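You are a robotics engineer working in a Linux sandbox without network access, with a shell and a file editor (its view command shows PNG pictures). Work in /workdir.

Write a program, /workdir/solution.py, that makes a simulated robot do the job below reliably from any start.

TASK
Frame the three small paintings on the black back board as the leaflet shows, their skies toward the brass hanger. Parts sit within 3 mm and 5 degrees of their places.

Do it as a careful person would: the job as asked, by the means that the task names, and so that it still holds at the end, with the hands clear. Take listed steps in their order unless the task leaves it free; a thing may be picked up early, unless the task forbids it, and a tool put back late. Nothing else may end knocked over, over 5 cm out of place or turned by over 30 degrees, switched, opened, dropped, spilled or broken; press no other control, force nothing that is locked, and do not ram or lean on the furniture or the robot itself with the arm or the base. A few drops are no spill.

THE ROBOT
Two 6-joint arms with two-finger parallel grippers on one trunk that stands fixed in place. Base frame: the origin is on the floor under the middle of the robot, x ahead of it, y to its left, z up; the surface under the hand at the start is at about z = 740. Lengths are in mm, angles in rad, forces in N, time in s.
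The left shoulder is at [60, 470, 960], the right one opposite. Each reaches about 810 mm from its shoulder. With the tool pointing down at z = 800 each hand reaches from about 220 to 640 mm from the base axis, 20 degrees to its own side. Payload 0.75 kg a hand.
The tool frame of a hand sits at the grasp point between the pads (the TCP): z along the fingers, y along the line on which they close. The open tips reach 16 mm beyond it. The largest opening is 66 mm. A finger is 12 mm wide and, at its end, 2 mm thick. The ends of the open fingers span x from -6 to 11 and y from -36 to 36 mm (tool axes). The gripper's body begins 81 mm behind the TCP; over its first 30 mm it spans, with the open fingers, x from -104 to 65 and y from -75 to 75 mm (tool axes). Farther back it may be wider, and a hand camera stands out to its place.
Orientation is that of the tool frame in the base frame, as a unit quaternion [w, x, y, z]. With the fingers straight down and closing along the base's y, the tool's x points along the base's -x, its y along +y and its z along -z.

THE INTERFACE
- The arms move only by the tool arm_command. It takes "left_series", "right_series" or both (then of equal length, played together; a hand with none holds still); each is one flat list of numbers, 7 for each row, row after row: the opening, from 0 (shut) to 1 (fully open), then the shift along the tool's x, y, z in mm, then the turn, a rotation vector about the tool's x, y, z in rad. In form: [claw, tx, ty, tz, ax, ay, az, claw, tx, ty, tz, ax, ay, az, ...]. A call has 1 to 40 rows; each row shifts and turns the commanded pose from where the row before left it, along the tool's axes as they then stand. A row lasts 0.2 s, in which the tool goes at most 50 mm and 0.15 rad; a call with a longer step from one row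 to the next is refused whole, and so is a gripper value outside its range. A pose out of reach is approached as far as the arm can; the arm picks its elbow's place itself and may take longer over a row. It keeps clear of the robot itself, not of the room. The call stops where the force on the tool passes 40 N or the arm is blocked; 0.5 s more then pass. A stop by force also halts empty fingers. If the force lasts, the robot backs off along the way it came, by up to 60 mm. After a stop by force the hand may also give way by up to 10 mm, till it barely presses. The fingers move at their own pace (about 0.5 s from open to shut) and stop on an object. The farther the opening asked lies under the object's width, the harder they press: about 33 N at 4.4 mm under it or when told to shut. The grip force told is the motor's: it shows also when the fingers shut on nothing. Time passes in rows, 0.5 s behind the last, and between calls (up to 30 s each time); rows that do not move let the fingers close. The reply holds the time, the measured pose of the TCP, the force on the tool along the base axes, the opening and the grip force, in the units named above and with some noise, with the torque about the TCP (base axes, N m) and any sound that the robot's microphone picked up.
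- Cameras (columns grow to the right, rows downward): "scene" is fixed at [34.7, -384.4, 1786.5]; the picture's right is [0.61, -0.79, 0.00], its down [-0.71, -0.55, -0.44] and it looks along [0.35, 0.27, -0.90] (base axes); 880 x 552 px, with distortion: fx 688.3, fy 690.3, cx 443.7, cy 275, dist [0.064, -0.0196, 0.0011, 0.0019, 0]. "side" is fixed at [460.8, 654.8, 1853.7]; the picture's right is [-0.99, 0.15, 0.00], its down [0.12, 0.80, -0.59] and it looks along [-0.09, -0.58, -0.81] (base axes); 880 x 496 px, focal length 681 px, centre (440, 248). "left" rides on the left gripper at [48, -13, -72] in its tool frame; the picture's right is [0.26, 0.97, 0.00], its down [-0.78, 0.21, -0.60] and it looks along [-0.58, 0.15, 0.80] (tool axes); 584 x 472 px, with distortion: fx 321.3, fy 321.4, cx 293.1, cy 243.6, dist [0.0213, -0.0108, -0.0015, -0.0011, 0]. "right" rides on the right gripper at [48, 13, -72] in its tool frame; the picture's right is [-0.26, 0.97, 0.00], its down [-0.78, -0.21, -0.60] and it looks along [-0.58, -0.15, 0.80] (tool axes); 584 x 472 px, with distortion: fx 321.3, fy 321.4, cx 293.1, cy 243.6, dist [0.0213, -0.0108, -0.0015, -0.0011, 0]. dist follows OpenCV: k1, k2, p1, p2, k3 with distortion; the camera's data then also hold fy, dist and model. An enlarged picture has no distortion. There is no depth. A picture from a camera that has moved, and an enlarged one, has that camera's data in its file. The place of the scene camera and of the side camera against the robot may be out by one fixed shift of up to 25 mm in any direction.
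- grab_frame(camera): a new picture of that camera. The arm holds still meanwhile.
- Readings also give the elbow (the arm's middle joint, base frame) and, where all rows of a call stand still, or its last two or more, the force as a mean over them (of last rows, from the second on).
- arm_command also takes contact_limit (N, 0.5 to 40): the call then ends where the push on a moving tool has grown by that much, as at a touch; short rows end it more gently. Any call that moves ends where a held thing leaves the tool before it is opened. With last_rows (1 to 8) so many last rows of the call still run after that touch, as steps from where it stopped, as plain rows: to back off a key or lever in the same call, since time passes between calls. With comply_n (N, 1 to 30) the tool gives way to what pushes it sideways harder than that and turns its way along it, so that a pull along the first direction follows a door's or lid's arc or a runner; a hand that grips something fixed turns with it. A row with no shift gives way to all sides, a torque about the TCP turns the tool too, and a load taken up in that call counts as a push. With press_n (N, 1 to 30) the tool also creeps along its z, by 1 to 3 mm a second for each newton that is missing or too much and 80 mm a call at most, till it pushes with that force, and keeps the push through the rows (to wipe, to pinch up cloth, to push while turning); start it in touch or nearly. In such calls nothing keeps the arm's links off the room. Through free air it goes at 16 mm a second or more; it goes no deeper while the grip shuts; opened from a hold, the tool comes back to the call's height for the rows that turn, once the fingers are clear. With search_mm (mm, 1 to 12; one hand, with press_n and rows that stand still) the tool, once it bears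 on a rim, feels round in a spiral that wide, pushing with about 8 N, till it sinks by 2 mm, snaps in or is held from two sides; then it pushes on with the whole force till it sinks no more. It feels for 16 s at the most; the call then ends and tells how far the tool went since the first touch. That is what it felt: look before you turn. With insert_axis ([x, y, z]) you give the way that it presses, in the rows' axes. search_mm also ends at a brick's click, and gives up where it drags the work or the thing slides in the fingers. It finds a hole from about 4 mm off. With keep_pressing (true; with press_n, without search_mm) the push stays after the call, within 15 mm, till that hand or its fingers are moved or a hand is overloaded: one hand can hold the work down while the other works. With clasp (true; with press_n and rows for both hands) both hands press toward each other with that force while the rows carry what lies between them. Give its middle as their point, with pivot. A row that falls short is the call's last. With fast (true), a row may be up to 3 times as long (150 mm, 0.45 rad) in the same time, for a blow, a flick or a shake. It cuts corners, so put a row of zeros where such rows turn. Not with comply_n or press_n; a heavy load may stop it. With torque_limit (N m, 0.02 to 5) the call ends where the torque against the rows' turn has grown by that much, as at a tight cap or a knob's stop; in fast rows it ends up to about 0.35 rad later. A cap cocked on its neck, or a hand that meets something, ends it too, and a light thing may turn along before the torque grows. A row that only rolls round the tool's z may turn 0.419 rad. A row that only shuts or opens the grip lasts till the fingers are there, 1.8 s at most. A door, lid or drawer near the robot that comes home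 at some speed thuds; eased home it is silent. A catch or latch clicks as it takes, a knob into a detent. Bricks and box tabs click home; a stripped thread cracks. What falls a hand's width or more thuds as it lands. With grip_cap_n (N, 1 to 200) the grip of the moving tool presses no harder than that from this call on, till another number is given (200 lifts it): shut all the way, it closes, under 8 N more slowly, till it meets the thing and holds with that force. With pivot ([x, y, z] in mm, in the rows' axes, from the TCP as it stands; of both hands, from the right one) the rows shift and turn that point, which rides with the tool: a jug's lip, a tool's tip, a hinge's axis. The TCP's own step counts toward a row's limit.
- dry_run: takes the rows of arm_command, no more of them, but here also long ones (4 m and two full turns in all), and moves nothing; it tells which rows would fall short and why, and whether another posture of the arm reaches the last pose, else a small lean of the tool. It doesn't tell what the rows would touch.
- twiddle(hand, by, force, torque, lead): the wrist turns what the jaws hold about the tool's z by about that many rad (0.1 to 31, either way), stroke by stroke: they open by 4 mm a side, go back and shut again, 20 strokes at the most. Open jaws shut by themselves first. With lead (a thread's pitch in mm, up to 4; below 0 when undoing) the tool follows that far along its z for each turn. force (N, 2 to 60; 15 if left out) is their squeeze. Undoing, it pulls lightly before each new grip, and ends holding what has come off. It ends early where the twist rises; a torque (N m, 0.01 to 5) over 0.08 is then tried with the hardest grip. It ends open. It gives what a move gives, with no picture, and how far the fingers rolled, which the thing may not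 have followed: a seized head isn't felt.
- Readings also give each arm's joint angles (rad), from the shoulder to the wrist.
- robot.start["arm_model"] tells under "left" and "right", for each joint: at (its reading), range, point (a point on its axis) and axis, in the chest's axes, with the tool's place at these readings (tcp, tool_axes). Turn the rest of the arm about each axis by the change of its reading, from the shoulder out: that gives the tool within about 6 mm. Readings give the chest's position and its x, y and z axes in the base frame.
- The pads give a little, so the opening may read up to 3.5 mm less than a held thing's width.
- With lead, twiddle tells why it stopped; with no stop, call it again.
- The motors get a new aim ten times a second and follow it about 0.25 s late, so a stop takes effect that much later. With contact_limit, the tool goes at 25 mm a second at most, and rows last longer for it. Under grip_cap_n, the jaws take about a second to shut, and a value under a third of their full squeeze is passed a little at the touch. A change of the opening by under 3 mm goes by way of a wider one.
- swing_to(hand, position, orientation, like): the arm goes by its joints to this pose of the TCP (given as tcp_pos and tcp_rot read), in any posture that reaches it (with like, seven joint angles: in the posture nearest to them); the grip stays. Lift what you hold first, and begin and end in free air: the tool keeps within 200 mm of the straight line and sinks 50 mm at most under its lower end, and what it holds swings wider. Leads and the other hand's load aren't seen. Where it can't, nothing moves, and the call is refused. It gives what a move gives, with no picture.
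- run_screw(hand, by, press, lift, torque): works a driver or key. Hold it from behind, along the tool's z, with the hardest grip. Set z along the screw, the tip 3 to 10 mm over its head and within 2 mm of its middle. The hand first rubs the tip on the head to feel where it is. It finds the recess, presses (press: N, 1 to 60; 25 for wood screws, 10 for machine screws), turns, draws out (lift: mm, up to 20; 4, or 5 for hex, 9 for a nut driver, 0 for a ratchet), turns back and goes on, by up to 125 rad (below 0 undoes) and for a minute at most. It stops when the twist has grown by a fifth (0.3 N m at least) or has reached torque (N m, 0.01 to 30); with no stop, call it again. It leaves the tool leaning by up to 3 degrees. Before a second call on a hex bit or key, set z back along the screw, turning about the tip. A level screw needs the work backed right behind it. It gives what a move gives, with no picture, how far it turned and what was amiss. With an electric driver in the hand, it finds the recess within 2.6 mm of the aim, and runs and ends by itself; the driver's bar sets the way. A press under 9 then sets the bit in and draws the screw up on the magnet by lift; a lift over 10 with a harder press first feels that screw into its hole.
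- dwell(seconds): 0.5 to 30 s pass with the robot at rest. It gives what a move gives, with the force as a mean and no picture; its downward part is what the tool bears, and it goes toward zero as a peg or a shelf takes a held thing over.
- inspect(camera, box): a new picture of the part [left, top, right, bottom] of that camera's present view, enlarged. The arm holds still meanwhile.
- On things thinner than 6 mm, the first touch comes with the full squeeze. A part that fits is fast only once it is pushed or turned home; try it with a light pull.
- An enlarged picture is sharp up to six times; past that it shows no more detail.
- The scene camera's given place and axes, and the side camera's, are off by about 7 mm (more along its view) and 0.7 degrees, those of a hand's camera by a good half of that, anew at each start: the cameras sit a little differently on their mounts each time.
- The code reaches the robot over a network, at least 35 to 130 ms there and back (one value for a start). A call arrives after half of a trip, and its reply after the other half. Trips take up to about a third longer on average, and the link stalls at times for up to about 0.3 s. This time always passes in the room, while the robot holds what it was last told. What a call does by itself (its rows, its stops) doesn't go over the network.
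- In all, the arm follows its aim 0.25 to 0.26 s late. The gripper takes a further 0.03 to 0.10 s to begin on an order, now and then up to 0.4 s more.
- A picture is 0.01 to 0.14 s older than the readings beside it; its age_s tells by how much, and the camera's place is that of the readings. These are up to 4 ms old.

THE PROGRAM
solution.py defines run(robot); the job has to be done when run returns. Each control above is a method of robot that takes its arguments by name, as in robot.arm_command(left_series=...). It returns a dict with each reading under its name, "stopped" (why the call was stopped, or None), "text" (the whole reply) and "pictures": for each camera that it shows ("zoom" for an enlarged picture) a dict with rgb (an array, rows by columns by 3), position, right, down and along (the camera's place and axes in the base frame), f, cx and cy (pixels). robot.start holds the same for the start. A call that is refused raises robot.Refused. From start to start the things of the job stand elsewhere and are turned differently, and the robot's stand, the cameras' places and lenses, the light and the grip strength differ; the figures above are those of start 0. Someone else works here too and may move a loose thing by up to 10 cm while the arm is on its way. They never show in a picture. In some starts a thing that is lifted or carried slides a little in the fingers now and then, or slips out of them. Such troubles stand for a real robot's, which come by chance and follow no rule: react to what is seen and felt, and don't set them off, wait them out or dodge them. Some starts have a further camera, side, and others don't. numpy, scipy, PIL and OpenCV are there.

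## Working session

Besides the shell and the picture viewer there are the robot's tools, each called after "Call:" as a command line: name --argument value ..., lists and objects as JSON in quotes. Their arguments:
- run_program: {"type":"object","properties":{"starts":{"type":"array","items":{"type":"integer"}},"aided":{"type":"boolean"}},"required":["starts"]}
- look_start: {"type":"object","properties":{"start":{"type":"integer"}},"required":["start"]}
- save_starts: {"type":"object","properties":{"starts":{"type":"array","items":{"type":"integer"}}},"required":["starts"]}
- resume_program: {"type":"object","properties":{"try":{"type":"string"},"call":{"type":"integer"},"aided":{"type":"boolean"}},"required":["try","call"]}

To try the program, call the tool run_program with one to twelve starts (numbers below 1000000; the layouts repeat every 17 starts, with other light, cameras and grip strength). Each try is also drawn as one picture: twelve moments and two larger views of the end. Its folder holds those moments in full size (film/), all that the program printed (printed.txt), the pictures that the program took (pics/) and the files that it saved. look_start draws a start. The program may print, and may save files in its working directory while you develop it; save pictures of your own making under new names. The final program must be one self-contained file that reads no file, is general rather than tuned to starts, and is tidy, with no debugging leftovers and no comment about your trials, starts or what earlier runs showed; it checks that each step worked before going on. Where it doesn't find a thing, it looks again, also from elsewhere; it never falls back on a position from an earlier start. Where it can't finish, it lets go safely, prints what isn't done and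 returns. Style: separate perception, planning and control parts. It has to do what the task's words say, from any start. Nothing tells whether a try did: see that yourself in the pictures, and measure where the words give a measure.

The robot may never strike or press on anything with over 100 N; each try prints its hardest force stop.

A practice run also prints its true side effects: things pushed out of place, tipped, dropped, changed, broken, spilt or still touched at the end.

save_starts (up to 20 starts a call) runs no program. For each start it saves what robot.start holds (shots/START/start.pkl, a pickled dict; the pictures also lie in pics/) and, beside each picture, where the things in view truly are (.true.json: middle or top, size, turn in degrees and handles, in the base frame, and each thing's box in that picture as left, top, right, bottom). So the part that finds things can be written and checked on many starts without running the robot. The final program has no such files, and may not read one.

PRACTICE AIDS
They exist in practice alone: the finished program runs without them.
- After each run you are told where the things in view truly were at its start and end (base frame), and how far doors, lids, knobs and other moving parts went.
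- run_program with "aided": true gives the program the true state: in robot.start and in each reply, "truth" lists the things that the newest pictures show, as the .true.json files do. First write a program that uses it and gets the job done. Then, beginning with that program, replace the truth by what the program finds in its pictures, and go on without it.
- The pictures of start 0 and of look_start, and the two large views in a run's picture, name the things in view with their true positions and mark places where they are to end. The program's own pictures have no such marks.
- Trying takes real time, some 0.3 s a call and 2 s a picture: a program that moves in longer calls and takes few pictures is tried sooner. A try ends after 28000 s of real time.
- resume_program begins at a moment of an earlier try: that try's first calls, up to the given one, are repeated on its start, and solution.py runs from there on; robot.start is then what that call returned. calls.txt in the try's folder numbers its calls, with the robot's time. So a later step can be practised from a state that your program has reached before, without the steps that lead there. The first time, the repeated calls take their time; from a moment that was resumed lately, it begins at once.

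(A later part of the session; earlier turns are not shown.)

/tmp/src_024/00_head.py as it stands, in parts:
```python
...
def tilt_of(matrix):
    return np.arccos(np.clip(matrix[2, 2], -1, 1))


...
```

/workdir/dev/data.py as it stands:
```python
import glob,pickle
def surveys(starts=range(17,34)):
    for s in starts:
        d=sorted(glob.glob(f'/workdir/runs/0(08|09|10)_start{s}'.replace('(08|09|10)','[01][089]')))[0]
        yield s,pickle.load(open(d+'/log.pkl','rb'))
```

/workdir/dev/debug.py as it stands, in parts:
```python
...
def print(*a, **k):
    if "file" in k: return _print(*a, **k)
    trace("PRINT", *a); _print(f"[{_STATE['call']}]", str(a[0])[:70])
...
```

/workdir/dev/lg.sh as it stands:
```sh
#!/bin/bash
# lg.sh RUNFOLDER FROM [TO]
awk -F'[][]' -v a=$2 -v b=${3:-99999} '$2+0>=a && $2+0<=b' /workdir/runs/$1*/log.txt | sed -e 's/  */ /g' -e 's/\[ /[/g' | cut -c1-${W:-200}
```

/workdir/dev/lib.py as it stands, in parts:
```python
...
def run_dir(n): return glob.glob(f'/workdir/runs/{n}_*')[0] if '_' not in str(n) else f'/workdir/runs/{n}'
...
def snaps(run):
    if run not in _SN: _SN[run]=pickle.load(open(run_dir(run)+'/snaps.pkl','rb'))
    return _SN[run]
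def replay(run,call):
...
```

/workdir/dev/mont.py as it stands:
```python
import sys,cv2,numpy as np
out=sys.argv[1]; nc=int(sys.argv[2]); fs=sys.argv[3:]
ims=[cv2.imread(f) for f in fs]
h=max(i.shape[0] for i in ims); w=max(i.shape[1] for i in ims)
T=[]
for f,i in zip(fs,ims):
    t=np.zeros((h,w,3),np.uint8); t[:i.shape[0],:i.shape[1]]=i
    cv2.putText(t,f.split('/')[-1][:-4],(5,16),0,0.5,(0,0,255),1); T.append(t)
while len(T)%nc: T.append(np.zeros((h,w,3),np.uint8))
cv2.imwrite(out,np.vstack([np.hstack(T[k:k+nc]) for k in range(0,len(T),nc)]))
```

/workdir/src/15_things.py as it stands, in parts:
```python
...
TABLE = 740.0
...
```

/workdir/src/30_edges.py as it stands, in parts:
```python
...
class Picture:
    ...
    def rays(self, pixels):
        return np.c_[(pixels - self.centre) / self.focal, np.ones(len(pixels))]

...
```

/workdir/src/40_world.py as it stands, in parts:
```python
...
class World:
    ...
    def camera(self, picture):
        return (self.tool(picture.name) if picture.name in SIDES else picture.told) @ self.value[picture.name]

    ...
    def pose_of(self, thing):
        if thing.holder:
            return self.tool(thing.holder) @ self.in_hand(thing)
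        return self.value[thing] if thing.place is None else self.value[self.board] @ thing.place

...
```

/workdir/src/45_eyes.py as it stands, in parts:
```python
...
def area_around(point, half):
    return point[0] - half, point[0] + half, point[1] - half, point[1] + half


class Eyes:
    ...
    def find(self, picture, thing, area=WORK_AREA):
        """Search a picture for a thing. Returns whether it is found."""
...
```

```bash
cd /workdir && grep "^\[329\]" runs/030_start55/log.txt | cut -c1-400; W=170 dev/lg.sh 030_start56 589 640 | grep -v "SEAT\|mv \|scene \(fores\|lake\|field\|long\)"| awk '!/fit/ || $0 ~ /sup (0\.[7-9]|1\.)/' | head -50; grep -n "mount\|fit scene back" -A1 runs/030_start56/log.txt | grep -v "^--" | sed -e 's/  */ /g' | cut -c1-150 | head -40;  python3 dev/mont.py /tmp/m.png 2 runs/030_start56/fit_582.jpg runs/030_start56/fit_589.jpg runs/030_start56/fit_608.jpg runs/030_start55/fit_330.jpg
```

```text
[329]   creep False 11 z 767.0 0.3,2.6,10.7/-8 0.9,2.1,10.5/-10 1.2,1.5,9.5/-11 0.5,0.3,9.5/-11 0.3,0.2,9.7/-11 -1.5,0.6,10.0/-11 -0.8,0.3,7.2/-11 -1.2,0.5,7.0/-11 0.0,-0.2,4.8/-12 -0.0,-0.3,4.8/-12 -0.5,-0.2,4.7/-11 -1.1,0.1,4.8/-11
[589] fit side short sup 0.72 wk 0.06 n 276 lk 0.71 v 1.00 d [-7.12 -3.51 -2.03 -14.08 -8.79 1.15]
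[589] fit side short@0 sup 0.70 wk 0.46 n 236 lk 0.86 v 1.00 d [0.4 7.05 4.72 6.25 7.87 2.29]
[589] fit side short@1 sup 0.81 wk 0.09 n 207 lk 0.67 v 1.00 d [7.71 23.21 29.12 4.42 8.9 1.71]
[589] fit side short@2 sup 0.92 wk 0.55 n 244 lk 0.86 v 1.00 d [-3.04 -18.75 20.86 -17.43 -9.39 0.37]
[592] fit side short@2 sup 0.75 wk 0.17 n 149 lk 0.75 v 1.00 d [-2.89 -11.65 20.37 38.19 4.19 3.5 ]
[596] fit left short@0 sup 0.70 wk 0.51 n 14 lk 0.52 v 0.66 d [-2.97 0.67 5.42 0.41 -0.5 0.89]
[596] fit left short@1 sup 0.93 wk 0.76 n 14 lk 0.48 v 0.75 d [3.06 1.08 -6.4 -0.09 0.77 0.65]
[596] fit left short@1 sup 0.82 wk 0.76 n 6 lk 0.27 v 0.62 d [-3.61 6.03 -5.95 -0.4 -0.82 -2.8 ]
[596] fit left short@1 sup 0.79 wk 0.72 n 23 lk 0.32 v 0.87 d [-0.89 -1.24 1.33 0.06 0.06 0.65]
[596] fit left short@1 sup 0.75 wk 0.16 n 18 lk 0.31 v 0.92 d [1.65 -2.19 3.43 0.15 1.36 0.69]
[598] fit left short@1 sup 0.77 wk 0.26 n 23 lk -0.34 v 0.90 d [-1.68 -14.92 -5.83 0.87 0.21 0.88]
[598] fit left short@0 sup 0.74 wk 0.24 n 16 lk 0.41 v 1.00 d [2.32 8.72 6. -0.73 0.41 8.64]
[602] fit right short sup 0.74 wk 0.40 n 41 lk 0.51 v 1.00 d [-2.6 -3.97 7.54 -18.76 -1.94 -2.16]
[602] fit right short@2 sup 0.70 wk 0.27 n 20 lk 0.63 v 1.00 d [-0.98 9.21 -12.84 21.97 -1.78 -1.66]
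[604] fit right short@2 sup 0.71 wk 0.72 n 30 lk 0.06 v 0.52 d [0.32 10.9 15.6 6.1 0.68 -0.7 ]
[606] fit right short sup 0.88 wk 0.76 n 28 lk 0.77 v 0.76 d [5.96 2.77 -0.1 -9.68 3.12 -1.65]
[606] fit right short@0 sup 0.78 wk 0.37 n 20 lk 0.72 v 0.73 d [-0.78 -0.98 3.79 4.76 -2.03 -2.59]
[606] fit right short@1 sup 0.76 wk 0.51 n 17 lk 0.36 v 0.73 d [0.79 0.22 5.96 -6.24 1.18 -1.45]
[606] fit right short@1 sup 0.92 wk 0.56 n 25 lk 0.78 v 0.72 d [-0.46 -0.42 6.23 4.96 -0.82 -2.2 ]
[606] fit right short@2 sup 0.86 wk 0.80 n 26 lk 0.73 v 0.76 d [5.04 1.28 0.87 -14.69 3. -1.48]
[606] fit right short@2 sup 0.85 wk 0.39 n 26 lk 0.70 v 0.78 d [-0.81 -4.15 -1.85 4.69 -0.96 -2.43]
[606] surprise 0 sd [5.29 2.64 4.03 2.1 2.55 1.66] err [-28. 7.4 11.2 2.3 13.1 9. ]
[606] MOVE short moulding right lean -10 off -14 cost 4.9 place
[608] fit right short sup 0.95 wk 0.87 n 71 lk 0.82 v 1.00 d [32.29 1.88 0.17 -1.77 -12.64 -8.05]
[608] surprise 61 sd [0.93 0.98 1.67 1.97 1.2 0.22] err [1.9 14.9 8.6 2.9 4.5 0.9]
[608] PRINT Setback: the short moulding has moved.
[613] fit scene back sup 0.99 wk 0.99 n 730 lk 0.90 v 1.00 d [-0.12 0.01 -0.43 -0.23 0.38 0.03]
[613] surprise 5 sd [0.36 0.44 0.24 0.07 0.07 0.08] err [10.5 6.9 -0.1 -0.2 0.2 0.9]
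[613] fit scene short sup 1.00 wk 1.00 n 108 lk 0.92 v 1.00 d [0.29 -0.06 0.54 -0.12 -0.04 -0.14]
[614] fit scene short sup 1.00 wk 1.00 n 96 lk 0.67 v 1.00 d [1.75 -1.38 -2.91 -3.71 -0.87 0.05]
[614] surprise 7 sd [0.55 0.45 1.51 0.41 1.12 0.12] err [3.4 13.7 6.6 -0.8 3.7 1. ]
[614] MOVE short moulding right lean 18 off -5 cost 5.1 place
[617] fit right short sup 1.00 wk 1.00 n 79 lk 0.80 v 0.93 d [1.19 -0.33 -2.73 -0.22 -2.82 -0.18]
[617] surprise 5 sd [0.48 0.45 0.95 0.41 0.82 0.11] err [3.8 13.7 4.3 -0.9 1.6 1. ]
[619] fit right short sup 0.99 wk 0.88 n 71 lk 0.83 v 0.83 d [1.75 -0.5 -1.09 -0.04 -1.77 -0.16]
[619] surprise 9 sd [0.44 0.44 0.64 0.4 0.55 0.1 ] err [4.3 13.7 2.9 -1. -0.1 0.9]
[629] creep True 9 z 764.0 0.6,-1.3,23.2/2 0.2,-1.3,19.9/3 -1.5,-0.8,16.0/2 -2.6,-0.5,11.7/1 -2.0,0.1,9.7/2 -1.3,0.7,8.2/1 -0.9,1.3,7.0/-3 -0.1,0.8,4.3/-5 0.1,-0.2,1.5/-4
[631] fit right short* sup 1.00 wk 1.00 n 87 lk 0.78 v 0.68 d [0.43 0.59 -0.64 0.17 -0.06 -0.26]
[631] surprise 2 sd [0.41 0.3 0.35 0.83 0.29 0.1 ] err [5.9 13. 2.5 -1.2 -0.2 0.8]
[637] fit right back sup 0.97 wk 0.95 n 194 lk 0.91 v 0.29 d [0.04 0.19 -0.13 0.44 -0.28 -0.05]
[637] surprise 4 sd [0.35 0.43 0.23 0.07 0.07 0.08] err [10.4 6.8 -0. -0.2 0.1 0.9]
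[637] fit right short* sup 0.93 wk 0.93 n 59 lk 0.78 v 0.68 d [0.46 -0.12 -2.6 -0.09 -0.81 -0.06]
[637] surprise 58 sd [0.8 0.41 0.56 1.18 0.63 0.13] err [9.2 -9.6 3. 0.5 -0.3 0.6]
[640] fit right back sup 0.98 wk 0.98 n 151 lk 0.85 v 0.16 d [1.15 0.31 0.1 0.19 -0.32 0.15]
[640] surprise 6 sd [0.34 0.43 0.22 0.06 0.06 0.08] err [10.5 6.9 -0. -0.2 0.1 0.9]
[640] fit right short* sup 0.97 wk 0.97 n 100 lk 0.77 v 0.69 d [-0.22 0.06 -0.35 -0.02 0.21 0.01]
[640] surprise 0 sd [0.53 0.35 0.35 1.01 0.4 0.08] err [9.5 -11.1 4.1 0.6 0.9 0.5]
1:[0] mount left True [-2.08 1. 3.76 -0. -0.09 0.02] joints [0. 0. 0. 0. 0. 0.]
2:[0] mount right True [-0.4 0.9 4.31 0. 0.11 -0.01] joints [0. 0. 0. 0. 0. 0.]
3:[5] fit scene back sup 1.00 wk 0.99 n 351 lk 0.94 v 1.00 d [-1.85 -2.01 12.28 -0.06 0.35 1.51]
4:[5] fit scene back sup 0.94 wk 0.91 n 334 lk 0.89 v 1.00 d [ 1.86 2.03 12.34 0.07 -0.36 1.51]
5-[5] surprise 1 sd [16.1 16.16 0.15 0.05 0.05 0.71] err [ 6.1 -7.2 0. -0. 0. -0.5]
30:[16] mount left True [-2.04 1.02 3.81 0. -0.12 0.03] joints [0. 0. 0. 0. 0. 0.]
31-[16] fit left back sup 0.97 wk 0.96 n 124 lk 0.95 v 0.84 d [ 0.29 -1.55 0.59 -0.69 3.17 -1.31]
39:[18] mount left True [-2.04 1.02 3.82 -0. -0.14 0.05] joints [ 5. 2. -1. -48. -7. -35.]
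40-[18] fit left back sup 0.97 wk 0.97 n 122 lk 0.96 v 0.58 d [-0.12 0.63 -0.92 -0.04 0.32 -0. ]
45:[20] mount left True [-1.9 1.03 3.81 0. -0.23 0.01] joints [ 6. 2. -1. -53. -8. -32.]
46-[20] fit left back sup 0.99 wk 0.98 n 163 lk 0.92 v 0.85 d [ 2.01 -0.05 2.49 -0.59 -0.17 0.21]
56:[25] mount right True [-0.51 0.92 4.37 0.01 0.19 -0.01] joints [0. 0. 0. 0. 0. 0.]
57-[25] fit right back sup 0.99 wk 0.97 n 192 lk 0.94 v 0.86 d [ 5.41 3.01 -9.78 -3.94 2.89 2.85]
63:[27] mount right True [-0.69 0.76 4.39 -0.08 0.3 0.03] joints [-10. -1. 1. 68. -55. -20.]
64-[27] fit right back sup 1.00 wk 1.00 n 215 lk 0.97 v 0.79 d [0.27 0.57 0.35 0.09 0.14 0.09]
69:[29] mount right True [-0.74 0.87 4.39 -0.01 0.34 0.03] joints [ -8. 1. -2. 64. -57. -17.]
70-[29] fit right back sup 0.99 wk 0.96 n 265 lk 0.97 v 0.77 d [-0.24 -0.67 -1.31 -0.09 0.01 0.02]
268:[294] fit scene back sup 0.99 wk 0.99 n 420 lk 0.83 v 1.00 d [ 0.97 0.38 -0.95 0.36 0.29 0.22]
269-[294] surprise 11 sd [0.58 0.58 0.14 0.04 0.04 0.1 ] err [ 8.2 7.2 0.1 -0. -0. 0.3]
436:[485] fit scene back sup 0.99 wk 0.99 n 668 lk 0.87 v 1.00 d [ 0.94 -0.86 -0.93 -0.73 0.29 0.75]
437-[485] surprise 126 sd [0.39 0.46 0.2 0.06 0.06 0.1 ] err [ 9.7 7.6 -0. -0.1 0. 0.3]
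527:[581] fit scene back sup 0.99 wk 0.99 n 723 lk 0.89 v 1.00 d [-0.27 -1.48 -0.41 -0.25 0.47 0.62]
528-[581] surprise 105 sd [0.38 0.45 0.24 0.07 0.07 0.1 ] err [10.5 6.9 -0. -0.2 0.1 0.9]
849:[613] fit scene back sup 0.99 wk 0.99 n 730 lk 0.90 v 1.00 d [-0.12 0.01 -0.43 -0.23 0.38 0.03]
850-[613] surprise 5 sd [0.36 0.44 0.24 0.07 0.07 0.08] err [10.5 6.9 -0.1 -0.2 0.2 0.9]
909:[673] fit scene back sup 0.99 wk 0.99 n 743 lk 0.90 v 1.00 d [-0.31 0.33 -1.33 0.26 0.36 -0.05]
910-[673] surprise 6 sd [0.33 0.42 0.22 0.06 0.06 0.07] err [10.4 6.9 0. -0.2 0. 0.9]
```

View /tmp/m.png

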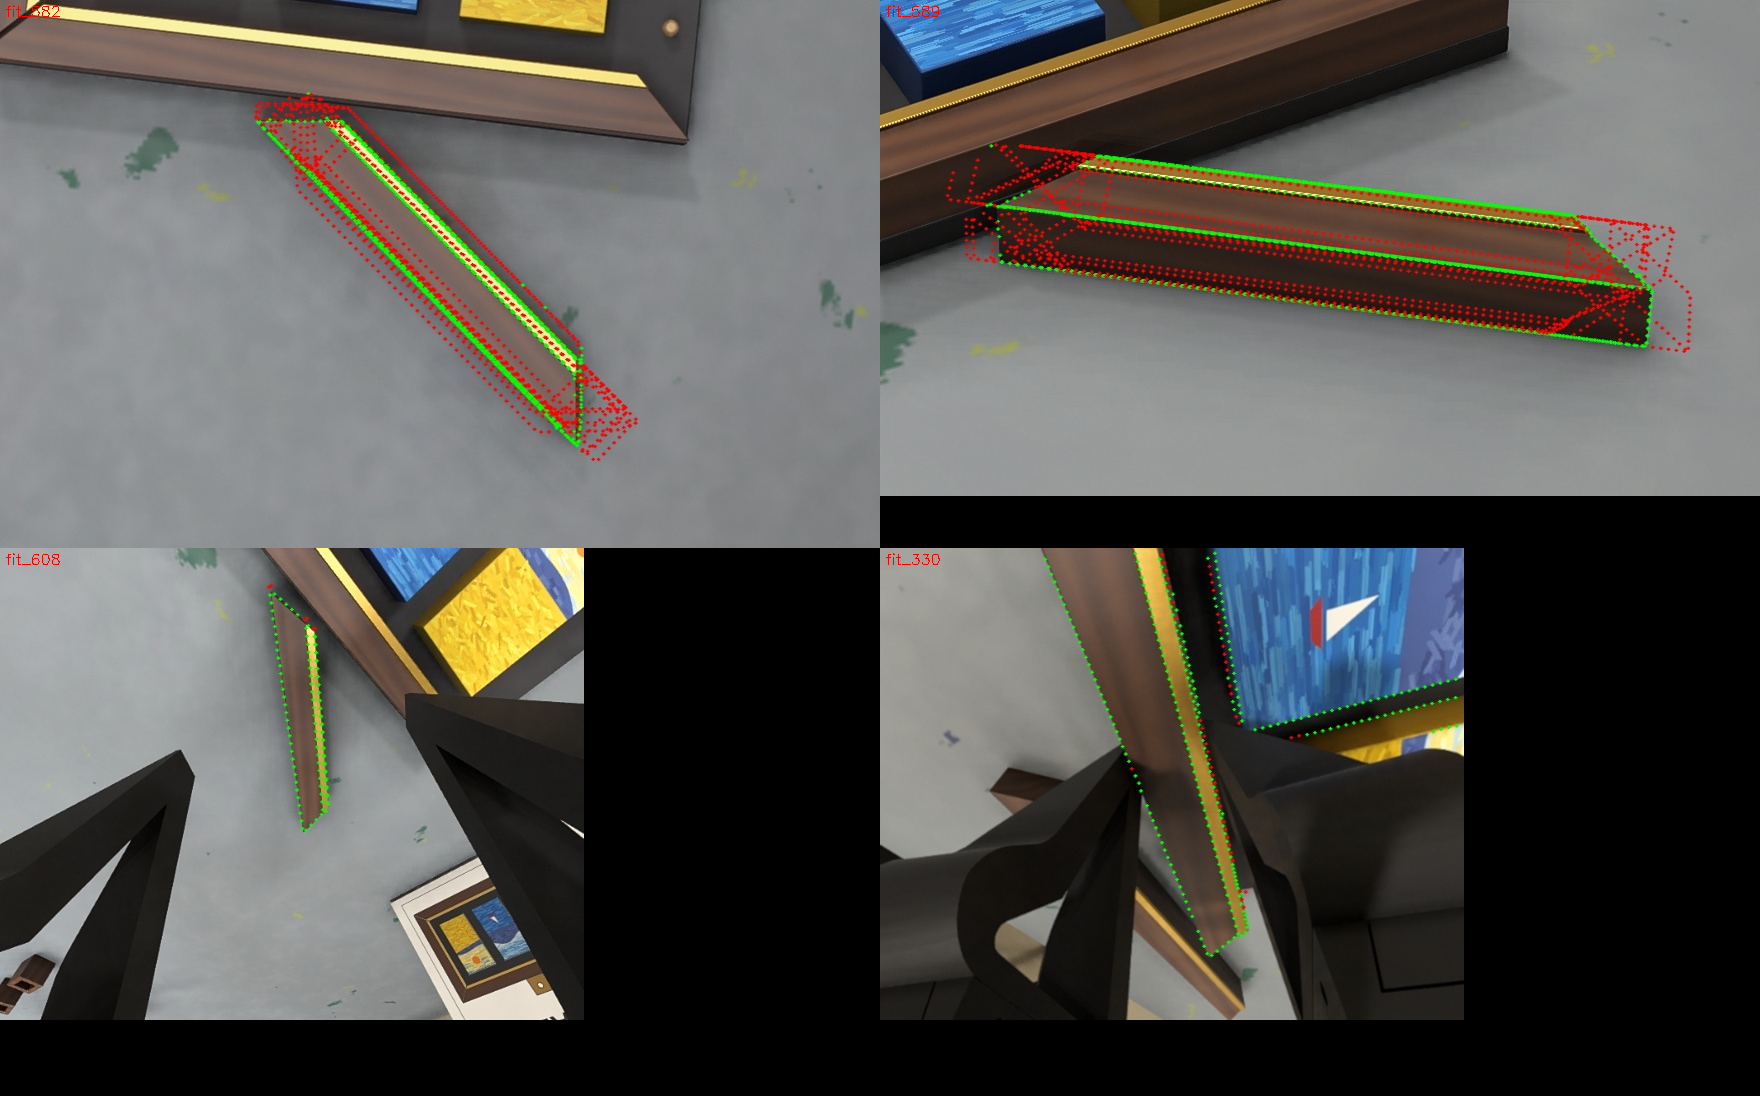

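```bash
cd /workdir && cat > dev/s3.py <<'EOF'
# creeps: how they end
import glob,re,sys,collections
C=collections.Counter(); steps=[]
for f in sorted(sum((glob.glob(f'/workdir/runs/{r}*/log.txt') for r in sys.argv[1:]),[])):
    L=open(f).read().split('\n'); run=[]
    for i,l in enumerate(L):
        m=re.match(r'\[(\d+)\]\s+creep (\w+) (\d+) z ([\d.]+) (.*)',l)
        if not m: continue
        z=float(m[4]); H=[float(h.split('/')[0].split(',')[2]) for h in m[5].split()]
        kind='final' if z==751 else 'pre' if z in (767,764) and 'fit' in L[i+1] and 'back' in L[i+1] else 'lay' if z<745 else 'reach'
        early=H[-1]>1.0
        C[kind,early]+=1
        if early and kind!='lay': print(f.split('/')[-2],m[1],kind,' '.join(f'{h:.1f}' for h in H))
print(sorted(C.items()))
EOF
python3 dev/s3.py 028 029 030 | cut -c1-150 | tail -90
```

```text
028_start44 230 reach 14.7 12.2 12.2 11.9 8.1 7.4 7.0 6.9
028_start44 434 final 16.8 14.5 13.3 13.3 11.8 11.5 11.1 11.1 11.2 11.1 11.1 10.9 10.9 10.9
028_start44 560 final 16.3 15.5
028_start44 566 final 15.5 15.3 15.2 15.3 15.3 15.3 15.5
028_start44 576 final 15.5 15.5 15.5 15.5 15.5 15.4 15.4 15.3 14.3 11.9 8.9
028_start44 586 final 8.9 8.6 8.3 7.4 6.7 6.2 4.6 4.5 4.4 4.2 4.2
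028_start44 649 final 15.1 13.9 13.4 12.7 12.2 10.9 9.0 8.7 8.4 6.5 6.4 6.2 6.1 6.1 6.0 5.8 5.7
028_start45 229 reach 16.1 11.3 9.7 7.9 7.2 7.1 6.9
028_start45 404 final 16.1 13.0 11.3 10.4 9.4 7.9 6.0 4.0 2.3 1.4 1.3 1.2 1.2
028_start45 614 final 16.7 15.9 14.6 14.4 14.3 14.2 14.2 14.2 14.2 13.9 14.0 13.9 14.1
028_start45 624 final 14.1 14.0 13.8 13.8 13.8 13.9 13.8 13.8 11.6 9.4 8.7
028_start47 311 final 15.5 14.9 14.9 11.9 10.5 9.7 9.3 9.3
028_start47 321 final 9.3 9.2 6.0 6.0 6.0 5.4 4.7 3.6 2.9 2.7 2.3
028_start47 375 final 16.8 14.3 13.1 12.3 10.9 10.4 8.8 8.6 8.3 8.2 8.2 8.2 8.2 8.2 8.2
028_start47 384 final 8.2 8.2 8.3 8.5 8.5 8.5 8.5 8.4 8.4 8.5
028_start47 392 final 8.5 8.4 8.4 8.5 8.5 8.5 8.3 6.8 6.8
028_start48 207 reach 13.6 10.5 9.2 7.2 7.2 7.1 6.9
028_start48 313 reach 14.8 7.6 6.2 6.2 6.2 5.8
028_start49 210 final 14.2 13.2 13.6 7.8 7.6 8.9 7.1 4.4 4.6 4.5 4.4 4.3 4.2
028_start49 262 final 15.1 12.3 10.4 10.2 9.9 7.7 7.3 7.3 7.3 7.3 7.2 7.2 7.2 7.4
028_start49 326 final 15.5 15.1 14.6 10.1 11.6 10.5 10.1 9.9 9.7 9.1 9.1 9.1 9.1 9.2 6.5 6.5
028_start49 372 final 15.8 16.0 13.6 13.5 12.1 10.5 10.2 9.9
028_start50 232 final 16.1 13.8 11.0 10.5 10.0 9.9 9.8
028_start50 238 final 9.8 9.7 9.7 9.7 9.4 8.6 8.5
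029_start59 289 final 15.6 15.1 14.9 13.3 12.6 10.6 10.1 10.1
029_start59 299 final 10.1 10.1 10.1 10.1 10.1 10.1 10.2 10.2 10.2 8.4 7.5
029_start59 355 final 15.5 15.7 14.4 11.5 10.0 10.0 9.9 9.9 9.8 9.7 9.4 8.3 8.2
029_start59 365 final 8.2 8.0 6.0 6.0 4.6 3.2 3.0 2.9 2.8 2.7 2.6
029_start59 527 final 15.3 14.6 14.2 10.5 10.3 10.2 10.2 10.1
029_start59 537 final 10.1 9.9 9.8 9.8 9.8 9.9 9.9 10.1 10.2 10.2 10.0
029_start59 547 final 10.0 10.2 10.0 9.1 5.4 2.8 2.7 2.7 2.5 2.4 2.5
029_start60 253 final 14.3 11.7 11.3 9.2 7.4 5.3 5.0 1.9 1.7 1.6
029_start60 312 final 15.3 14.5 14.1 13.6 12.0 11.6 10.8 10.6 10.4 10.3 10.0 9.5 5.9 3.7 1.4 1.4 1.3
029_start60 367 final 14.5 13.4 13.3 10.3 10.2 10.6 10.4 9.9 10.0 9.9 9.9 9.9 9.9 10.0 9.9
029_start60 372 final 9.9 10.0 10.0 9.9 9.9 9.8
029_start60 382 final 9.8 9.7 9.8 9.8 10.1 10.1 10.1 10.0 10.0 10.0 10.0
029_start60 382 final 10.0
029_start60 390 final 10.0 10.0 9.8 9.8 9.5 9.5 9.5 9.6 9.5
029_start60 412 final 16.1 10.6 10.7 10.5 10.5 11.1
029_start60 414 final 11.1 11.4 10.7
029_start60 424 final 10.7 10.7 10.6 10.5 10.5 10.3 10.4 10.3 10.5 10.6 10.3
029_start60 434 final 10.3 10.4 10.4 10.4 10.4 10.4 10.4 10.6 10.4 10.3 10.3
029_start60 444 final 10.3 10.6 10.8 10.8 10.8 10.8 10.3 10.5 10.7 9.1 4.8
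029_start60 495 reach 14.9 14.1 11.2 10.3 10.2 10.2 10.2 10.0 10.0 10.0 9.9 9.0 8.7
029_start63 213 final 13.0 8.7 7.4 7.4 7.4 7.5 5.9 4.2 4.7 4.6 3.7 2.0 2.5
029_start63 262 final 15.9 14.6 11.9 10.6 10.6 10.6 10.5
029_start63 315 final 16.2 13.6 13.4 13.1 10.9 10.9 10.7 10.3 10.1 9.8
029_start63 483 final 15.6 15.9 15.3 14.3 14.1 12.9 12.8
029_start63 493 final 12.8 12.7 12.6 12.0 12.0 11.9 11.8 11.8 11.1 11.1 10.1
029_start63 503 final 10.1 9.9 9.9 10.1 8.9 8.7 8.6 8.2 8.1 7.9 5.8
029_start66 129 final 13.6 13.3 12.3 10.5 10.5 10.3 7.5 7.4 6.8 5.6 5.2
029_start67 94 final 14.2 14.7 14.9 15.1 15.3 17.6 15.9 14.4 13.5 12.5 11.5 11.5 13.1
029_start67 95 final 13.1 13.5
029_start67 99 final 13.5 13.3 12.5 11.9 12.0
029_start67 107 final 12.0 12.0 13.8 14.0 13.8 13.7 10.9 10.9 11.5
029_start67 110 final 11.5 11.6 11.9 11.8
029_start67 602 final 15.4 15.0 13.6 12.7 10.7 9.6 9.4 9.2
029_start67 612 final 9.2 3.3 1.3 1.2 1.2 1.2 1.2 1.3 1.3 1.1 1.1
029_start70 484 final 15.5 12.9 12.4 11.3 9.9 8.3 7.9 6.3 5.9 5.5 4.3 3.9 3.3 2.7 2.0 1.6 1.5
030_start51 329 final 16.8 14.5 13.4 12.2 11.2 11.2 11.1 11.1 11.1 11.1 11.0 11.1 11.1 10.9 11.0
030_start51 339 final 11.0 9.9 9.9 9.9 9.9 9.8 9.8 9.8 9.7 9.6 9.6
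030_start51 400 final 15.6 11.2 11.2 10.7 10.5 10.0 9.6 9.5 9.4 9.3
030_start51 407 final 9.3 9.2 9.2 9.1 9.0 7.5 7.3 7.1
030_start51 428 final 16.4 15.7 15.5 15.2 12.5 12.3 11.1 10.8 10.7
030_start51 438 final 10.7 10.5 10.5 10.5 10.5 10.6 10.5 10.6 10.6 10.6 10.7
030_start54 229 final 14.9 12.2 10.4 10.4 6.8 4.4 2.1 1.3 1.3 1.2 1.2
030_start55 329 pre 10.7 10.5 9.5 9.5 9.7 10.0 7.2 7.0 4.8 4.8 4.7 4.8
030_start55 393 final 14.7 14.3 13.8 13.1 10.8 10.5 9.9 9.6
030_start55 398 final 9.6 4.9 3.5 2.7 1.9 1.9
030_start55 444 final 15.6 15.5 14.8 14.5 13.5 10.1 9.0 8.6 8.6
030_start55 449 final 8.6 8.5 8.6 8.5 8.6 8.6
030_start55 520 final 14.3 12.0 11.6 11.6 11.7 11.6 11.6 11.6 11.4 11.3 11.3 11.5 11.5 11.5 11.5 11.5 11.5 11.5 11.5 11.5 11.5 11.7 8.5 6.2 5.6
030_start56 452 final 16.5 16.3 16.3 14.9 14.9 15.2 12.9 12.8 10.8 10.4 10.4 7.4 6.0 5.7 5.6 4.7 4.2 3.6 3.4 3.2 3.1 2.3 2.1 1.4 1.3
030_start56 527 final 15.8 14.8 14.3 13.0 12.8 12.7 12.4 11.0 10.2 10.0 10.0
030_start56 537 final 10.0 9.6 9.5 9.5 9.5 9.6 9.8 9.8 9.8 9.8 9.9
030_start56 653 final 14.4 12.6 12.5 12.1 12.1 12.2 12.1 12.0 12.0
030_start56 661 final 12.0 12.0 12.0 8.6 6.2 3.3 2.3 2.3 2.4
030_start57 217 final 13.7 11.7 9.0 7.2 5.6 5.5 5.5 4.0 2.9 2.9 2.9 2.9
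030_start57 270 final 16.1 14.4 14.2 11.8 11.9 10.2 9.5 9.3 9.2
030_start57 324 final 16.5 16.3 15.1 11.3 10.8 10.8 10.7 8.5 8.3 7.3 6.4 6.0
030_start57 372 final 14.8 13.5 13.0 12.0 10.3 9.5 9.4 9.2 9.0 8.6
030_start57 416 final 11.9 11.5 11.5 12.3 12.5 12.4
030_start57 419 final 12.4 12.3 9.9 9.5
030_start57 429 final 9.5 7.8 7.4 7.4 6.1 6.0 6.0 3.8 3.8 3.2 2.7
030_start61 253 reach 13.1 10.2 10.0 9.1 7.9 6.7 6.5
030_start61 452 final 16.0 14.4 14.3 9.2 9.1 6.6 2.7 2.6 2.4 1.8 1.8
030_start61 499 final 16.6 14.8 13.7 12.6 11.5 10.1 9.1 8.9 8.8 8.5
030_start61 550 final 14.0 10.4 10.5 11.4 11.2 9.9 9.5
030_start61 555 final 9.5 8.7 5.2 5.2 4.7 4.5
[(('final', False), 115), (('final', True), 87), (('lay', False), 41), (('lay', True), 10), (('pre', False), 153), (('pre', True), 1), (('reach', Fals
```

```bash
cd /workdir && cat dev/t5.py dev/lib.py && cat src/35_search.py src/37_table.py
```

```text
from lib import *
run=sys.argv[1]
for call in map(int,sys.argv[2:]):
    e,w,p=replay(run,call); print(call,p.name,p.focal[0].round(),[t.kind.name for t in w.lost])
    _f=Eyes.fit
    def fit(s,pic,th,kind,at,cov):
        f=_f(s,pic,th,kind,at,cov); T=w.camera(pic)@f.at
        if f.support>0.55 and f.likeness>0.4: print('  ',th.kind.name,([kind.upright]+kind.upright.rolled).index(kind),T[:3,3].round(),np.degrees(yaw_of(T)).round(),'tilt %.0f sup %.2f wk %.2f n %.0f lk %.2f v %.2f'%(np.degrees(tilt_of(T)),f.support,f.weakest,f.count,f.likeness,f.in_view))
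        return f
    Eyes.fit=fit; t0=time.time()
    lost=w.lost; e.seek(p); Eyes.fit=_f
    for t in lost: print(' ->',t.kind.name,t.known,([t.kind.upright]+t.kind.upright.rolled).index(t.kind),w.pose_of(t)[:3,3],np.degrees(yaw_of(w.pose_of(t))),'%.1fs'%(time.time()-t0))
import sys,glob,pickle,time; sys.path.insert(0,'/workdir/dev')
for _f in sorted(glob.glob('/workdir/src/*.py')): exec(compile(open(_f).read(),_f,'exec'))
from data import *
np.set_printoptions(precision=2,suppress=True,linewidth=200)
_s=open('/workdir/dev/geo.py').read(); exec(_s[_s.index('def draw('):_s.index('MOUNTS=')])
def truth_of(tr):
    n=tr['name']; k=BOARD if 'back' in n else LONG if 'long' in n else SHORT if 'short f' in n else {p.name:p for p in PAINTINGS}.get(n)
    if k is None: return None,None
    T=flat_pose(*tr['centre'][:2],tr['foot_top_z'][0],deg(tr['yaw']))
    return k,(T@pose((0,-13,0)) if k is BOARD else T@flat_pose(0,0,0,deg(90)) if k in PAINTINGS else T)
KINDS=(BOARD,FOREST,LAKE,FIELD,LONG,SHORT)
exec(_s[_s.index('def sample_params('):])
import json
def load_pic(path,name=None):
    d=json.load(open(path[:-4]+'.json')); d=d.get('camera',d)
    d['rgb']=cv2.imread(path)[:,:,::-1]; return Picture(name or path.split('_')[-1][:-4],d)
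def run_dir(n): return glob.glob(f'/workdir/runs/{n}_*')[0] if '_' not in str(n) else f'/workdir/runs/{n}'
_SN={}
def snaps(run):
    if run not in _SN: _SN[run]=pickle.load(open(run_dir(run)+'/snaps.pkl','rb'))
    return _SN[run]
def replay(run,call):
    d=run_dir(run); sn=snaps(run)[call]; w=World(); places=[p for step in STEPS for _,p in step]
    for k,v in zip(list(w.value),sn['value']): w.value[k]=v
    w.covariance=np.float64(sn['cov']); w.read_joints=dict(sn['joints']); w.opening=dict(sn['opening'])
    for t,(k,h,p) in zip(w.things,sn['things']): t.known,t.holder,t.place=k,h,None if p is None else places[p]
    for t,r in zip(w.things,sn.get('rolled',[0]*8)): t.kind=([t.kind]+t.kind.rolled)[r]; t.seen_before=call>16
    e=Eyes.__new__(Eyes); e.world=w; e.gains=dict(sn['gains']); e.close_up=lambda p,*a:p
    f=[x for x in sorted(glob.glob(d+'/pics/*.png'),key=lambda x:int(x.split('/')[-1].split('_')[0])) if '/000_' not in x][sn['k']-1]
    p=load_pic(f,sn['name']); p.balance(e.gains[p.name]); return e,w,p

# ======================================================================================================
# Perception: searching a picture for things, and for the free part of the table
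# ======================================================================================================

CELL = 4.0
FROM_ABOVE = inverse(pose((0, 0, 1e5), np.diag([1.0, -1, -1])))


def features(colours):
    red, green, blue = np.moveaxis(np.float32(colours) - np.float32(TABLE_COLOUR), -1, 0)
    return np.stack([(red + green + blue) / 4, red - green, 0.8 * (blue - (red + green) / 2)], -1)


def plane_points(frame, xs, ys):
    """A grid in the frame's x-y plane, with x along the columns."""
    x, y = np.meshgrid(xs, ys)
    return apply(frame, np.stack([x, y, np.zeros_like(x)], -1))


def top_view(picture, frame, xs, ys):
    """The picture as it lies on a plane given in the camera's frame, and where it shows that plane."""
    fine = [np.stack([v - CELL / 4, v + CELL / 4], -1).ravel() for v in (xs, ys)]
    colours = cv2.resize(picture.sample(picture.project(plane_points(frame, *fine))), (len(xs), len(ys)),
                         interpolation=cv2.INTER_AREA)
    points = plane_points(frame, xs, ys)
    return colours, picture.contains(picture.project(points), 1) & (points[..., 2] > 20)


def unexplained(picture, frame, xs, ys, bodies):
    """The features of a top view, wiped out where the known bodies account for them."""
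    colours, seen = top_view(picture, frame, xs, ys)
    view = features(colours) * seen[..., None]
    _, owner, expected = cast_rays(bodies, plane_points(frame, xs, ys)[seen])
    rest = 1 - np.exp(-0.5 * (np.linalg.norm(view[seen] - features(expected), axis=1) / 32) ** 4)
    covers = [b for b, body in enumerate(bodies) if body.cover]
    view[seen] *= np.where(owner[:, 0] < 0, 1, rest * ~np.isin(owner[:, 0], covers))[:, None]
    return view


def table_gains(picture, camera, bodies):
    """Gains that give the table its usual colour in this picture, or None if too little of it shows."""
    x, y = np.meshgrid(np.arange(5.0, picture.width, 10), np.arange(5.0, picture.height, 10))
    pixels = np.c_[x.ravel(), y.ravel()]
    rays = picture.rays(pixels)
    down = rays @ camera[:3, :3].T
    spots = camera[:3, 3] + down * ((TABLE - camera[2, 3]) / np.minimum(down[:, 2:], -1e-3))
    bare = (np.abs(spots[:, 0] - 480) < 200) & (np.abs(spots[:, 1] + 120) < 480) & np.isinf(cast_rays(bodies, rays)[0])
    colours = picture.sample(pixels[:, None])[bare, 0] + 1.0
    colours = colours[(np.ptp(colours, axis=1) < 0.3 * colours.mean(1)) & (colours.mean(1) > 50)]
    return np.array(TABLE_COLOUR) / np.median(colours, 0) if len(colours) > 150 else None


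def template_of(kind, load):
    """A kind's features as seen from straight above with a margin of table, less their mean, then a mask.

    The load lists the kinds that sit on it with their places.
    """
    xs, ys = (CELL / 4 * (np.arange(8 * n + 4) - 4 * n - 1.5) for n in np.ceil(kind.bounds / CELL).astype(int) + 3)
    rays = plane_points(FROM_ABOVE, xs, ys).reshape(-1, 3)
    bodies = [Body(kind.solids, FROM_ABOVE)] + [Body(part.solids, FROM_ABOVE @ place) for part, place in load]
    colours = cast_rays(bodies, rays / rays[:, 2:])[2].reshape(len(ys), len(xs), 3)
    small = cv2.resize(features(colours), (len(xs) // 4, len(ys) // 4), interpolation=cv2.INTER_AREA)
    small = cv2.GaussianBlur(small, (0, 0), 0.6)
    return np.dstack([small - small.mean((0, 1)), np.ones(small.shape[:2], np.float32)])


def correlation(spectra, shape, template, yaw):
    """The normalised correlation of a top view with the template turned by yaw, and by yaw plus half a turn."""
    reach = int(np.hypot(*template.shape[:2]) / 2) + 1
    turn = rot("z", -yaw)[:2, :2]
    middle = (np.array(template.shape[1::-1]) - 1) / 2
    turned = cv2.warpAffine(template, np.c_[turn, middle - turn @ (reach, reach)], (2 * reach + 1,) * 2,
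                            flags=cv2.INTER_LINEAR | cv2.WARP_INVERSE_MAP)
    layers = np.zeros((4, *shape), np.float32)
    index = np.arange(-reach, reach + 1)
    layers[:, index[:, None], index] = np.moveaxis(turned, -1, 0)
    own, area = rfft2(layers), turned[..., 3].sum()
    sums = irfft2(spectra * own[3], shape)
    energy = np.maximum(sums[3] - (sums[:3] ** 2).sum(0) / area, 0) + 60 * area
    products = irfft2([(spectra[:3] * own[:3].conj()).sum(0), (spectra[:3] * own[:3]).sum(0)], shape)
    return products / np.sqrt(energy * (turned[..., :3] ** 2).sum())


def candidates(picture, camera, kind, load, area, bodies):
    """The level poses in the area (x0, x1, y0, y1) at which the picture looks most like a kind, best first."""
    xs, ys = (low - 140 + CELL * np.arange(next_fast_len(int((high - low + 280) / CELL), real=True))
              for low, high in (area[:2], area[2:]))
    view = unexplained(picture, inverse(camera) @ pose((0, 0, TABLE + 16)), xs, ys, bodies)
    shape, view = view.shape[:2], np.moveaxis(cv2.GaussianBlur(view, (0, 0), 0.5), -1, 0)
    spectra = rfft2(np.r_[view, (view ** 2).sum(0, keepdims=True)])
    inside = ((xs >= area[0]) & (xs <= area[1]))[None] & ((ys >= area[2]) & (ys <= area[3]))[:, None]
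    template, turn = template_of(kind, load), deg(2.5 if kind.upright is LONG else 5)
    scores = np.stack([correlation(spectra, shape, template, yaw) for yaw in np.arange(0, np.pi - 0.01, turn)], 1)
    scores = scores.reshape(-1, *shape)
    best = scores.max(0) * inside
    rows, columns = np.nonzero((best > 0.25) & (best >= cv2.dilate(best, np.ones((9, 9), np.uint8))))
    order = np.argsort(-best[rows, columns])
    return [flat_pose(xs[column], ys[row], TABLE, turn * scores[:, row, column].argmax())
            for row, column in zip(rows[order], columns[order])]


def likeness(picture, bodies, index, kind):
    """How well the colours on and around a body agree with its model (1 at best), and the share in view."""
    xs, ys = (np.linspace(-half - 7, half + 7, int(np.clip(half, 14, 36))) for half in kind.bounds)
    pixels = picture.project(plane_points(bodies[index].at @ pose((0, 0, 0.8 * kind.height)), xs, ys)).reshape(-1, 2)
    _, owner, expected = cast_rays(bodies, picture.rays(pixels))
    usable = picture.contains(pixels, 1) & ~np.isin(owner[:, 0], [b for b, body in enumerate(bodies) if body.cover])
    if usable.sum() < 30:
        return 0.0, 0.0
    shown, expected = features(picture.sample(pixels[:, None])[usable, 0]), features(expected[usable])
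    shown, expected = shown - shown.mean(0), expected - expected.mean(0)
    return (shown * expected).sum() / (np.linalg.norm(shown) * np.linalg.norm(expected) + 1e-6), usable.mean()


def gilding(picture, samples):
    """From 1 to -1, whether the picture shows gold where a lip or the hanger (the second solid) should be in view."""
    if samples is None or (samples.solid == 1).sum() < 4:
        return 0.0
    across = samples.pixels[:, None] + samples.normal[:, None] * np.arange(-2.0, 3.0)[:, None]
    colours = picture.sample(across[samples.solid == 1])
    gold, burnt = (colours @ (-0.4, 1.0, -0.6) > 6).any(1), (colours > picture.white).all(-1).any(1)
    return np.where(gold, 1, np.where(burnt, 0, -1)).mean()


def box_distance(points, half):
    """How far points lie outside a rectangle around the origin of their frame."""
    return np.linalg.norm(np.maximum(np.abs(points[..., :2]) - half, 0), axis=-1)


def disc(radius):
    return cv2.getStructuringElement(cv2.MORPH_ELLIPSE, (2 * int(radius / CELL) + 1,) * 2)


class TableMap:
    """Where things can be laid down, and where something unknown and perhaps tall stands on the table."""

    XS, YS = np.arange(120, 960, CELL), np.arange(-900, 700, CELL)

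    def __init__(self, picture, camera, things):
        """The things are pairs of a kind and a pose; the table between them is taken to be free."""
        colours, seen = top_view(picture, inverse(camera) @ pose((0, 0, TABLE)), self.XS, self.YS)
        points = plane_points(np.eye(4), self.XS, self.YS)
        gap = np.min([box_distance(apply(inverse(at), points), kind.bounds) for kind, at in things], 0)
        between = self._hull(gap == 0)
        free = cv2.morphologyEx(np.uint8(self._plain(colours, gap) & seen | between), cv2.MORPH_OPEN, disc(22))
        labels = cv2.connectedComponents(free, connectivity=4)[1]
        free = np.isin(labels, labels[between & (free > 0)])
        rows, columns = np.nonzero(free)
        behind = np.zeros_like(free)
        behind[rows, columns], behind[rows, -1] = True, True
        tall = cv2.erode(np.uint8(self._hull(behind)), disc(30)) & ~free
        self._room, self._depth = (CELL * cv2.distanceTransform(np.uint8(mask), cv2.DIST_L2, 5) for mask in (free, tall))

    @staticmethod
    def _hull(mask):
        return cv2.fillConvexPoly(np.zeros(mask.shape, np.uint8), cv2.convexHull(cv2.findNonZero(np.uint8(mask))), 1) > 0

    @staticmethod
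    def _plain(colours, gap):
        """Where the view shows neither edges nor colour, apart from known things and small stains."""
        edges = cv2.morphologyEx(np.log(colours + 20), cv2.MORPH_GRADIENT, np.ones((3, 3), np.uint8)).max(-1)
        odd = ((edges > 0.075) | (np.ptp(colours, axis=-1) > 0.16 * colours.mean(-1))) & (gap > 20)
        _, labels, boxes, _ = cv2.connectedComponentsWithStats(np.uint8(odd))
        return ~odd | (boxes[:, 2:4].max(1) * CELL < 56)[labels]

    def _look_up(self, table, points):
        index = [np.clip(np.rint((points[..., k] - axis[0]) / CELL).astype(int), 0, len(axis) - 1)
                 for k, axis in enumerate((self.XS, self.YS))]
        return table[index[1], index[0]]

    def room(self, points):
        """The distance from points to the border of the free table."""
        return self._look_up(self._room, points)

    def intrusion(self, points):
        """How far points reach into the space of unknown things, which may lean back as a standing card does."""
        return np.maximum(self._look_up(self._depth, points) - 0.2 * (points[..., 2] - TABLE), 0)
```

```bash
cd /workdir && cat > dev/t9.py <<'EOF'
# t9.py RUN.. : replay every search for a lost part (after the first survey) in its zoomed picture, print what is found
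from lib import *
import re
for run in sys.argv[1:]:
    S=snaps(run); log=open(run_dir(run)+'/log.txt').read()
    calls=sorted(S)
    for i,c in enumerate(calls):
        sn=S[c]
        lost=[k for k,(kn,h,p) in enumerate(sn['things']) if not kn]
        if c<17 or not lost or sn['name'] not in ('scene','side'): continue
        prev=S[calls[i-1]]
        if prev['name']==sn['name'] and [t[0] for t in prev['things']]==[t[0] for t in sn['things']] and not (i>1 and S[calls[i-2]]['name']!=sn['name'] and False):
            pass
        e,w,p=replay(run,c)
        if p.focal[0]<900 or f'[{c}]   fit' not in log: continue
        names=re.findall(rf'\[{c}\]   fit \w+ (\w+)',log)
        if len(names)<2 or not any(t.kind.name.startswith(names[0]) for t in w.lost) or f'[{c}]   SEAT' in log: continue
        th=[t for t in w.lost if t.kind.name.startswith(names[0])][0]
        before=f'[{c}]      surprise' in log
        cam=w.camera(p); mid=cam[:3,3]+cam[:3,:3]@p.rays(np.array([[p.width/2,p.height/2]]))[0]*(TABLE+10-cam[2,3])/(cam[:3,:3]@p.rays(np.array([[p.width/2,p.height/2]]))[0])[2]
        ok=e.find(p,th,area_around(mid,25))
        if ok or before:
            T=w.pose_of(th); tr=[(np.linalg.norm(np.array(t['centre'][:2])-T[:2,3]),t['foot_top_z']) for t in sn['truth'] if t['name'].replace(' frame','')==th.kind.name]
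            print(run,c,p.name,th.kind.name,'was',before,'now',ok,([th.kind.upright]+th.kind.upright.rolled).index(th.kind),T[:3,3].round(),'tilt %.0f'%np.degrees(tilt_of(T)),'truth',min(tr) if tr else None,flush=True)
EOF
cd dev && R="024_start38 024_start39 024_start40 024_start41 027_start43 027_start46 028_start44 028_start45 028_start48 028_start49 029_start59 029_start67 029_start70 030_start55 030_start56 030_start61"; echo $R > /tmp/R; timeout 560 python3 t9.py $R > /tmp/t9_old.txt 2>&1; cat /tmp/t9_old.txt | cut -c1-170
```

```text
024_start38 79 scene long moulding was True now True 0 [ 341. -252.  740.] tilt 0 truth (np.float64(5.088934044421972), [740.0, 761.0])
024_start38 630 scene short moulding was False now True 2 [ 513. -284.  764.] tilt 4 truth (np.float64(6.420387059863466), [740.0, 762.0])
024_start38 711 scene short moulding was False now True 2 [ 513. -284.  763.] tilt 4 truth (np.float64(5.791484497974337), [740.0, 762.0])
024_start39 71 scene lake painting was True now True 0 [604. 183. 740.] tilt 0 truth (np.float64(10.016980390982688), [740.0, 758.0])
024_start40 231 scene long moulding was True now True 0 [322.  25. 740.] tilt 0 truth (np.float64(3.1249389737673368), [740.0, 761.0])
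027_start43 70 scene short moulding was True now True 2 [ 480. -385.  762.] tilt 3 truth (np.float64(16.13562635899271), [740.0, 762.0])
027_start43 113 scene short moulding was True now True 1 [ 514. -446.  740.] tilt 0 truth (np.float64(7.071856638412352), [740.0, 762.0])
027_start43 187 scene short moulding was True now True 0 [ 513. -541.  740.] tilt 0 truth (np.float64(7.882982922675732), [740.0, 761.0])
027_start43 230 scene short moulding was True now True 0 [ 491. -379.  740.] tilt 0 truth (np.float64(7.458809465380835), [740.0, 761.0])
027_start46 69 scene short moulding was True now True 2 [ 412. -536.  740.] tilt 0 truth (np.float64(3.10032336047458), [740.0, 762.0])
027_start46 110 scene short moulding was True now True 1 [ 448. -175.  740.] tilt 0 truth (np.float64(2.8473915669611265), [740.0, 762.0])
027_start46 153 scene long moulding was True now True 1 [ 490. -379.  740.] tilt 0 truth (np.float64(1.2292966472637845), [740.0, 762.0])
027_start46 195 scene long moulding was True now True 0 [ 490. -364.  740.] tilt 0 truth (np.float64(0.40411222211914566), [740.0, 761.0])
027_start46 236 scene short moulding was True now True 0 [ 386. -485.  740.] tilt 0 truth (np.float64(0.8490756974316279), [740.0, 761.0])
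027_start46 278 scene short moulding was True now True 0 [ 433. -265.  740.] tilt 0 truth (np.float64(0.6144827429062983), [740.0, 761.0])
028_start44 243 scene field painting was True now True 0 [666. 274. 740.] tilt 0 truth (np.float64(3.46587354837258), [740.0, 758.0])
028_start44 274 scene field painting was True now True 0 [646. 276. 740.] tilt 0 truth (np.float64(2.7976274779944714), [740.0, 758.0])
028_start44 345 scene field painting was True now True 0 [312.  64. 740.] tilt 0 truth (np.float64(0.5264798985116778), [740.0, 770.0])
028_start44 477 scene long moulding was True now True 0 [ 555. -489.  740.] tilt 0 truth (np.float64(5.49276592396477), [740.0, 761.0])
028_start45 243 scene field painting was True now True 0 [509. 135. 740.] tilt 0 truth (np.float64(5.124035800808122), [740.0, 758.0])
028_start45 273 scene field painting was True now True 0 [508. 138. 740.] tilt 0 truth (np.float64(5.414525727146118), [740.0, 758.0])
028_start48 114 scene lake painting was True now True 0 [468. 231. 740.] tilt 0 truth (np.float64(3.350828987020951), [740.0, 758.0])
028_start48 221 scene field painting was True now True 0 [601. 336. 740.] tilt 0 truth (np.float64(2.6939678177081663), [740.0, 758.0])
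028_start48 326 scene forest painting was True now True 0 [596. 299. 740.] tilt 0 truth (np.float64(2.7402608636714487), [740.0, 758.0])
028_start49 48 scene long moulding was True now False 0 [313.   1. 740.] tilt 0 truth (np.float64(95.63588864366461), [740.0, 761.0])
028_start49 629 scene short moulding was True now True 0 [490. 213. 740.] tilt 0 truth (np.float64(1.3709125528466257), [740.0, 761.0])
029_start59 165 scene lake painting was True now True 0 [452. 293. 740.] tilt 0 truth (np.float64(3.115356168253617), [740.0, 758.0])
029_start67 319 scene long moulding was True now True 0 [261. -77. 740.] tilt 0 truth (np.float64(3.7645907692504923), [740.0, 761.0])
029_start67 526 scene short moulding was True now True 1 [507. 125. 740.] tilt 0 truth (np.float64(5.526621706782009), [740.0, 762.0])
029_start67 565 scene short moulding was True now True 0 [505. 271. 740.] tilt 0 truth (np.float64(3.3570173263667185), [740.0, 761.0])
029_start70 59 scene lake painting was True now True 0 [286.  41. 740.] tilt 0 truth (np.float64(3.241394010043072), [740.0, 758.0])
030_start55 178 scene field painting was True now True 0 [566. 163. 740.] tilt 0 truth (np.float64(4.096280173364245), [740.0, 758.0])
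030_start55 246 scene field painting was True now True 0 [344.  23. 740.] tilt 0 truth (np.float64(3.561462729252205), [740.0, 758.0])
030_start56 299 scene field painting was True now True 0 [388. -66. 740.] tilt 0 truth (np.float64(9.454861592879533), [740.0, 758.0])
030_start56 487 scene short moulding was True now True 0 [ 556. -313.  740.] tilt 0 truth (np.float64(14.00890183542993), [740.0, 761.0])
030_start61 17 scene short moulding was True now True 0 [ 460. -289.  740.] tilt 0 truth (np.float64(7.636355347969561), [740.0, 761.0])
030_start61 20 scene short moulding was True now True 0 [ 425. -373.  740.] tilt 0 truth (np.float64(9.186294572610901), [740.0, 761.0])
030_start61 28 side long moulding was True now True 0 [352. -82. 740.] tilt 0 truth (np.float64(9.64659498092197), [740.0, 761.0])
030_start61 198 scene forest painting was True now True 0 [315. 208. 740.] tilt 0 truth (np.float64(2.538843284403293), [740.0, 758.0])
030_start61 266 scene field painting was True now True 0 [662. 280. 740.] tilt 0 truth (np.float64(3.8738938036191595), [740.0, 758.0])
```

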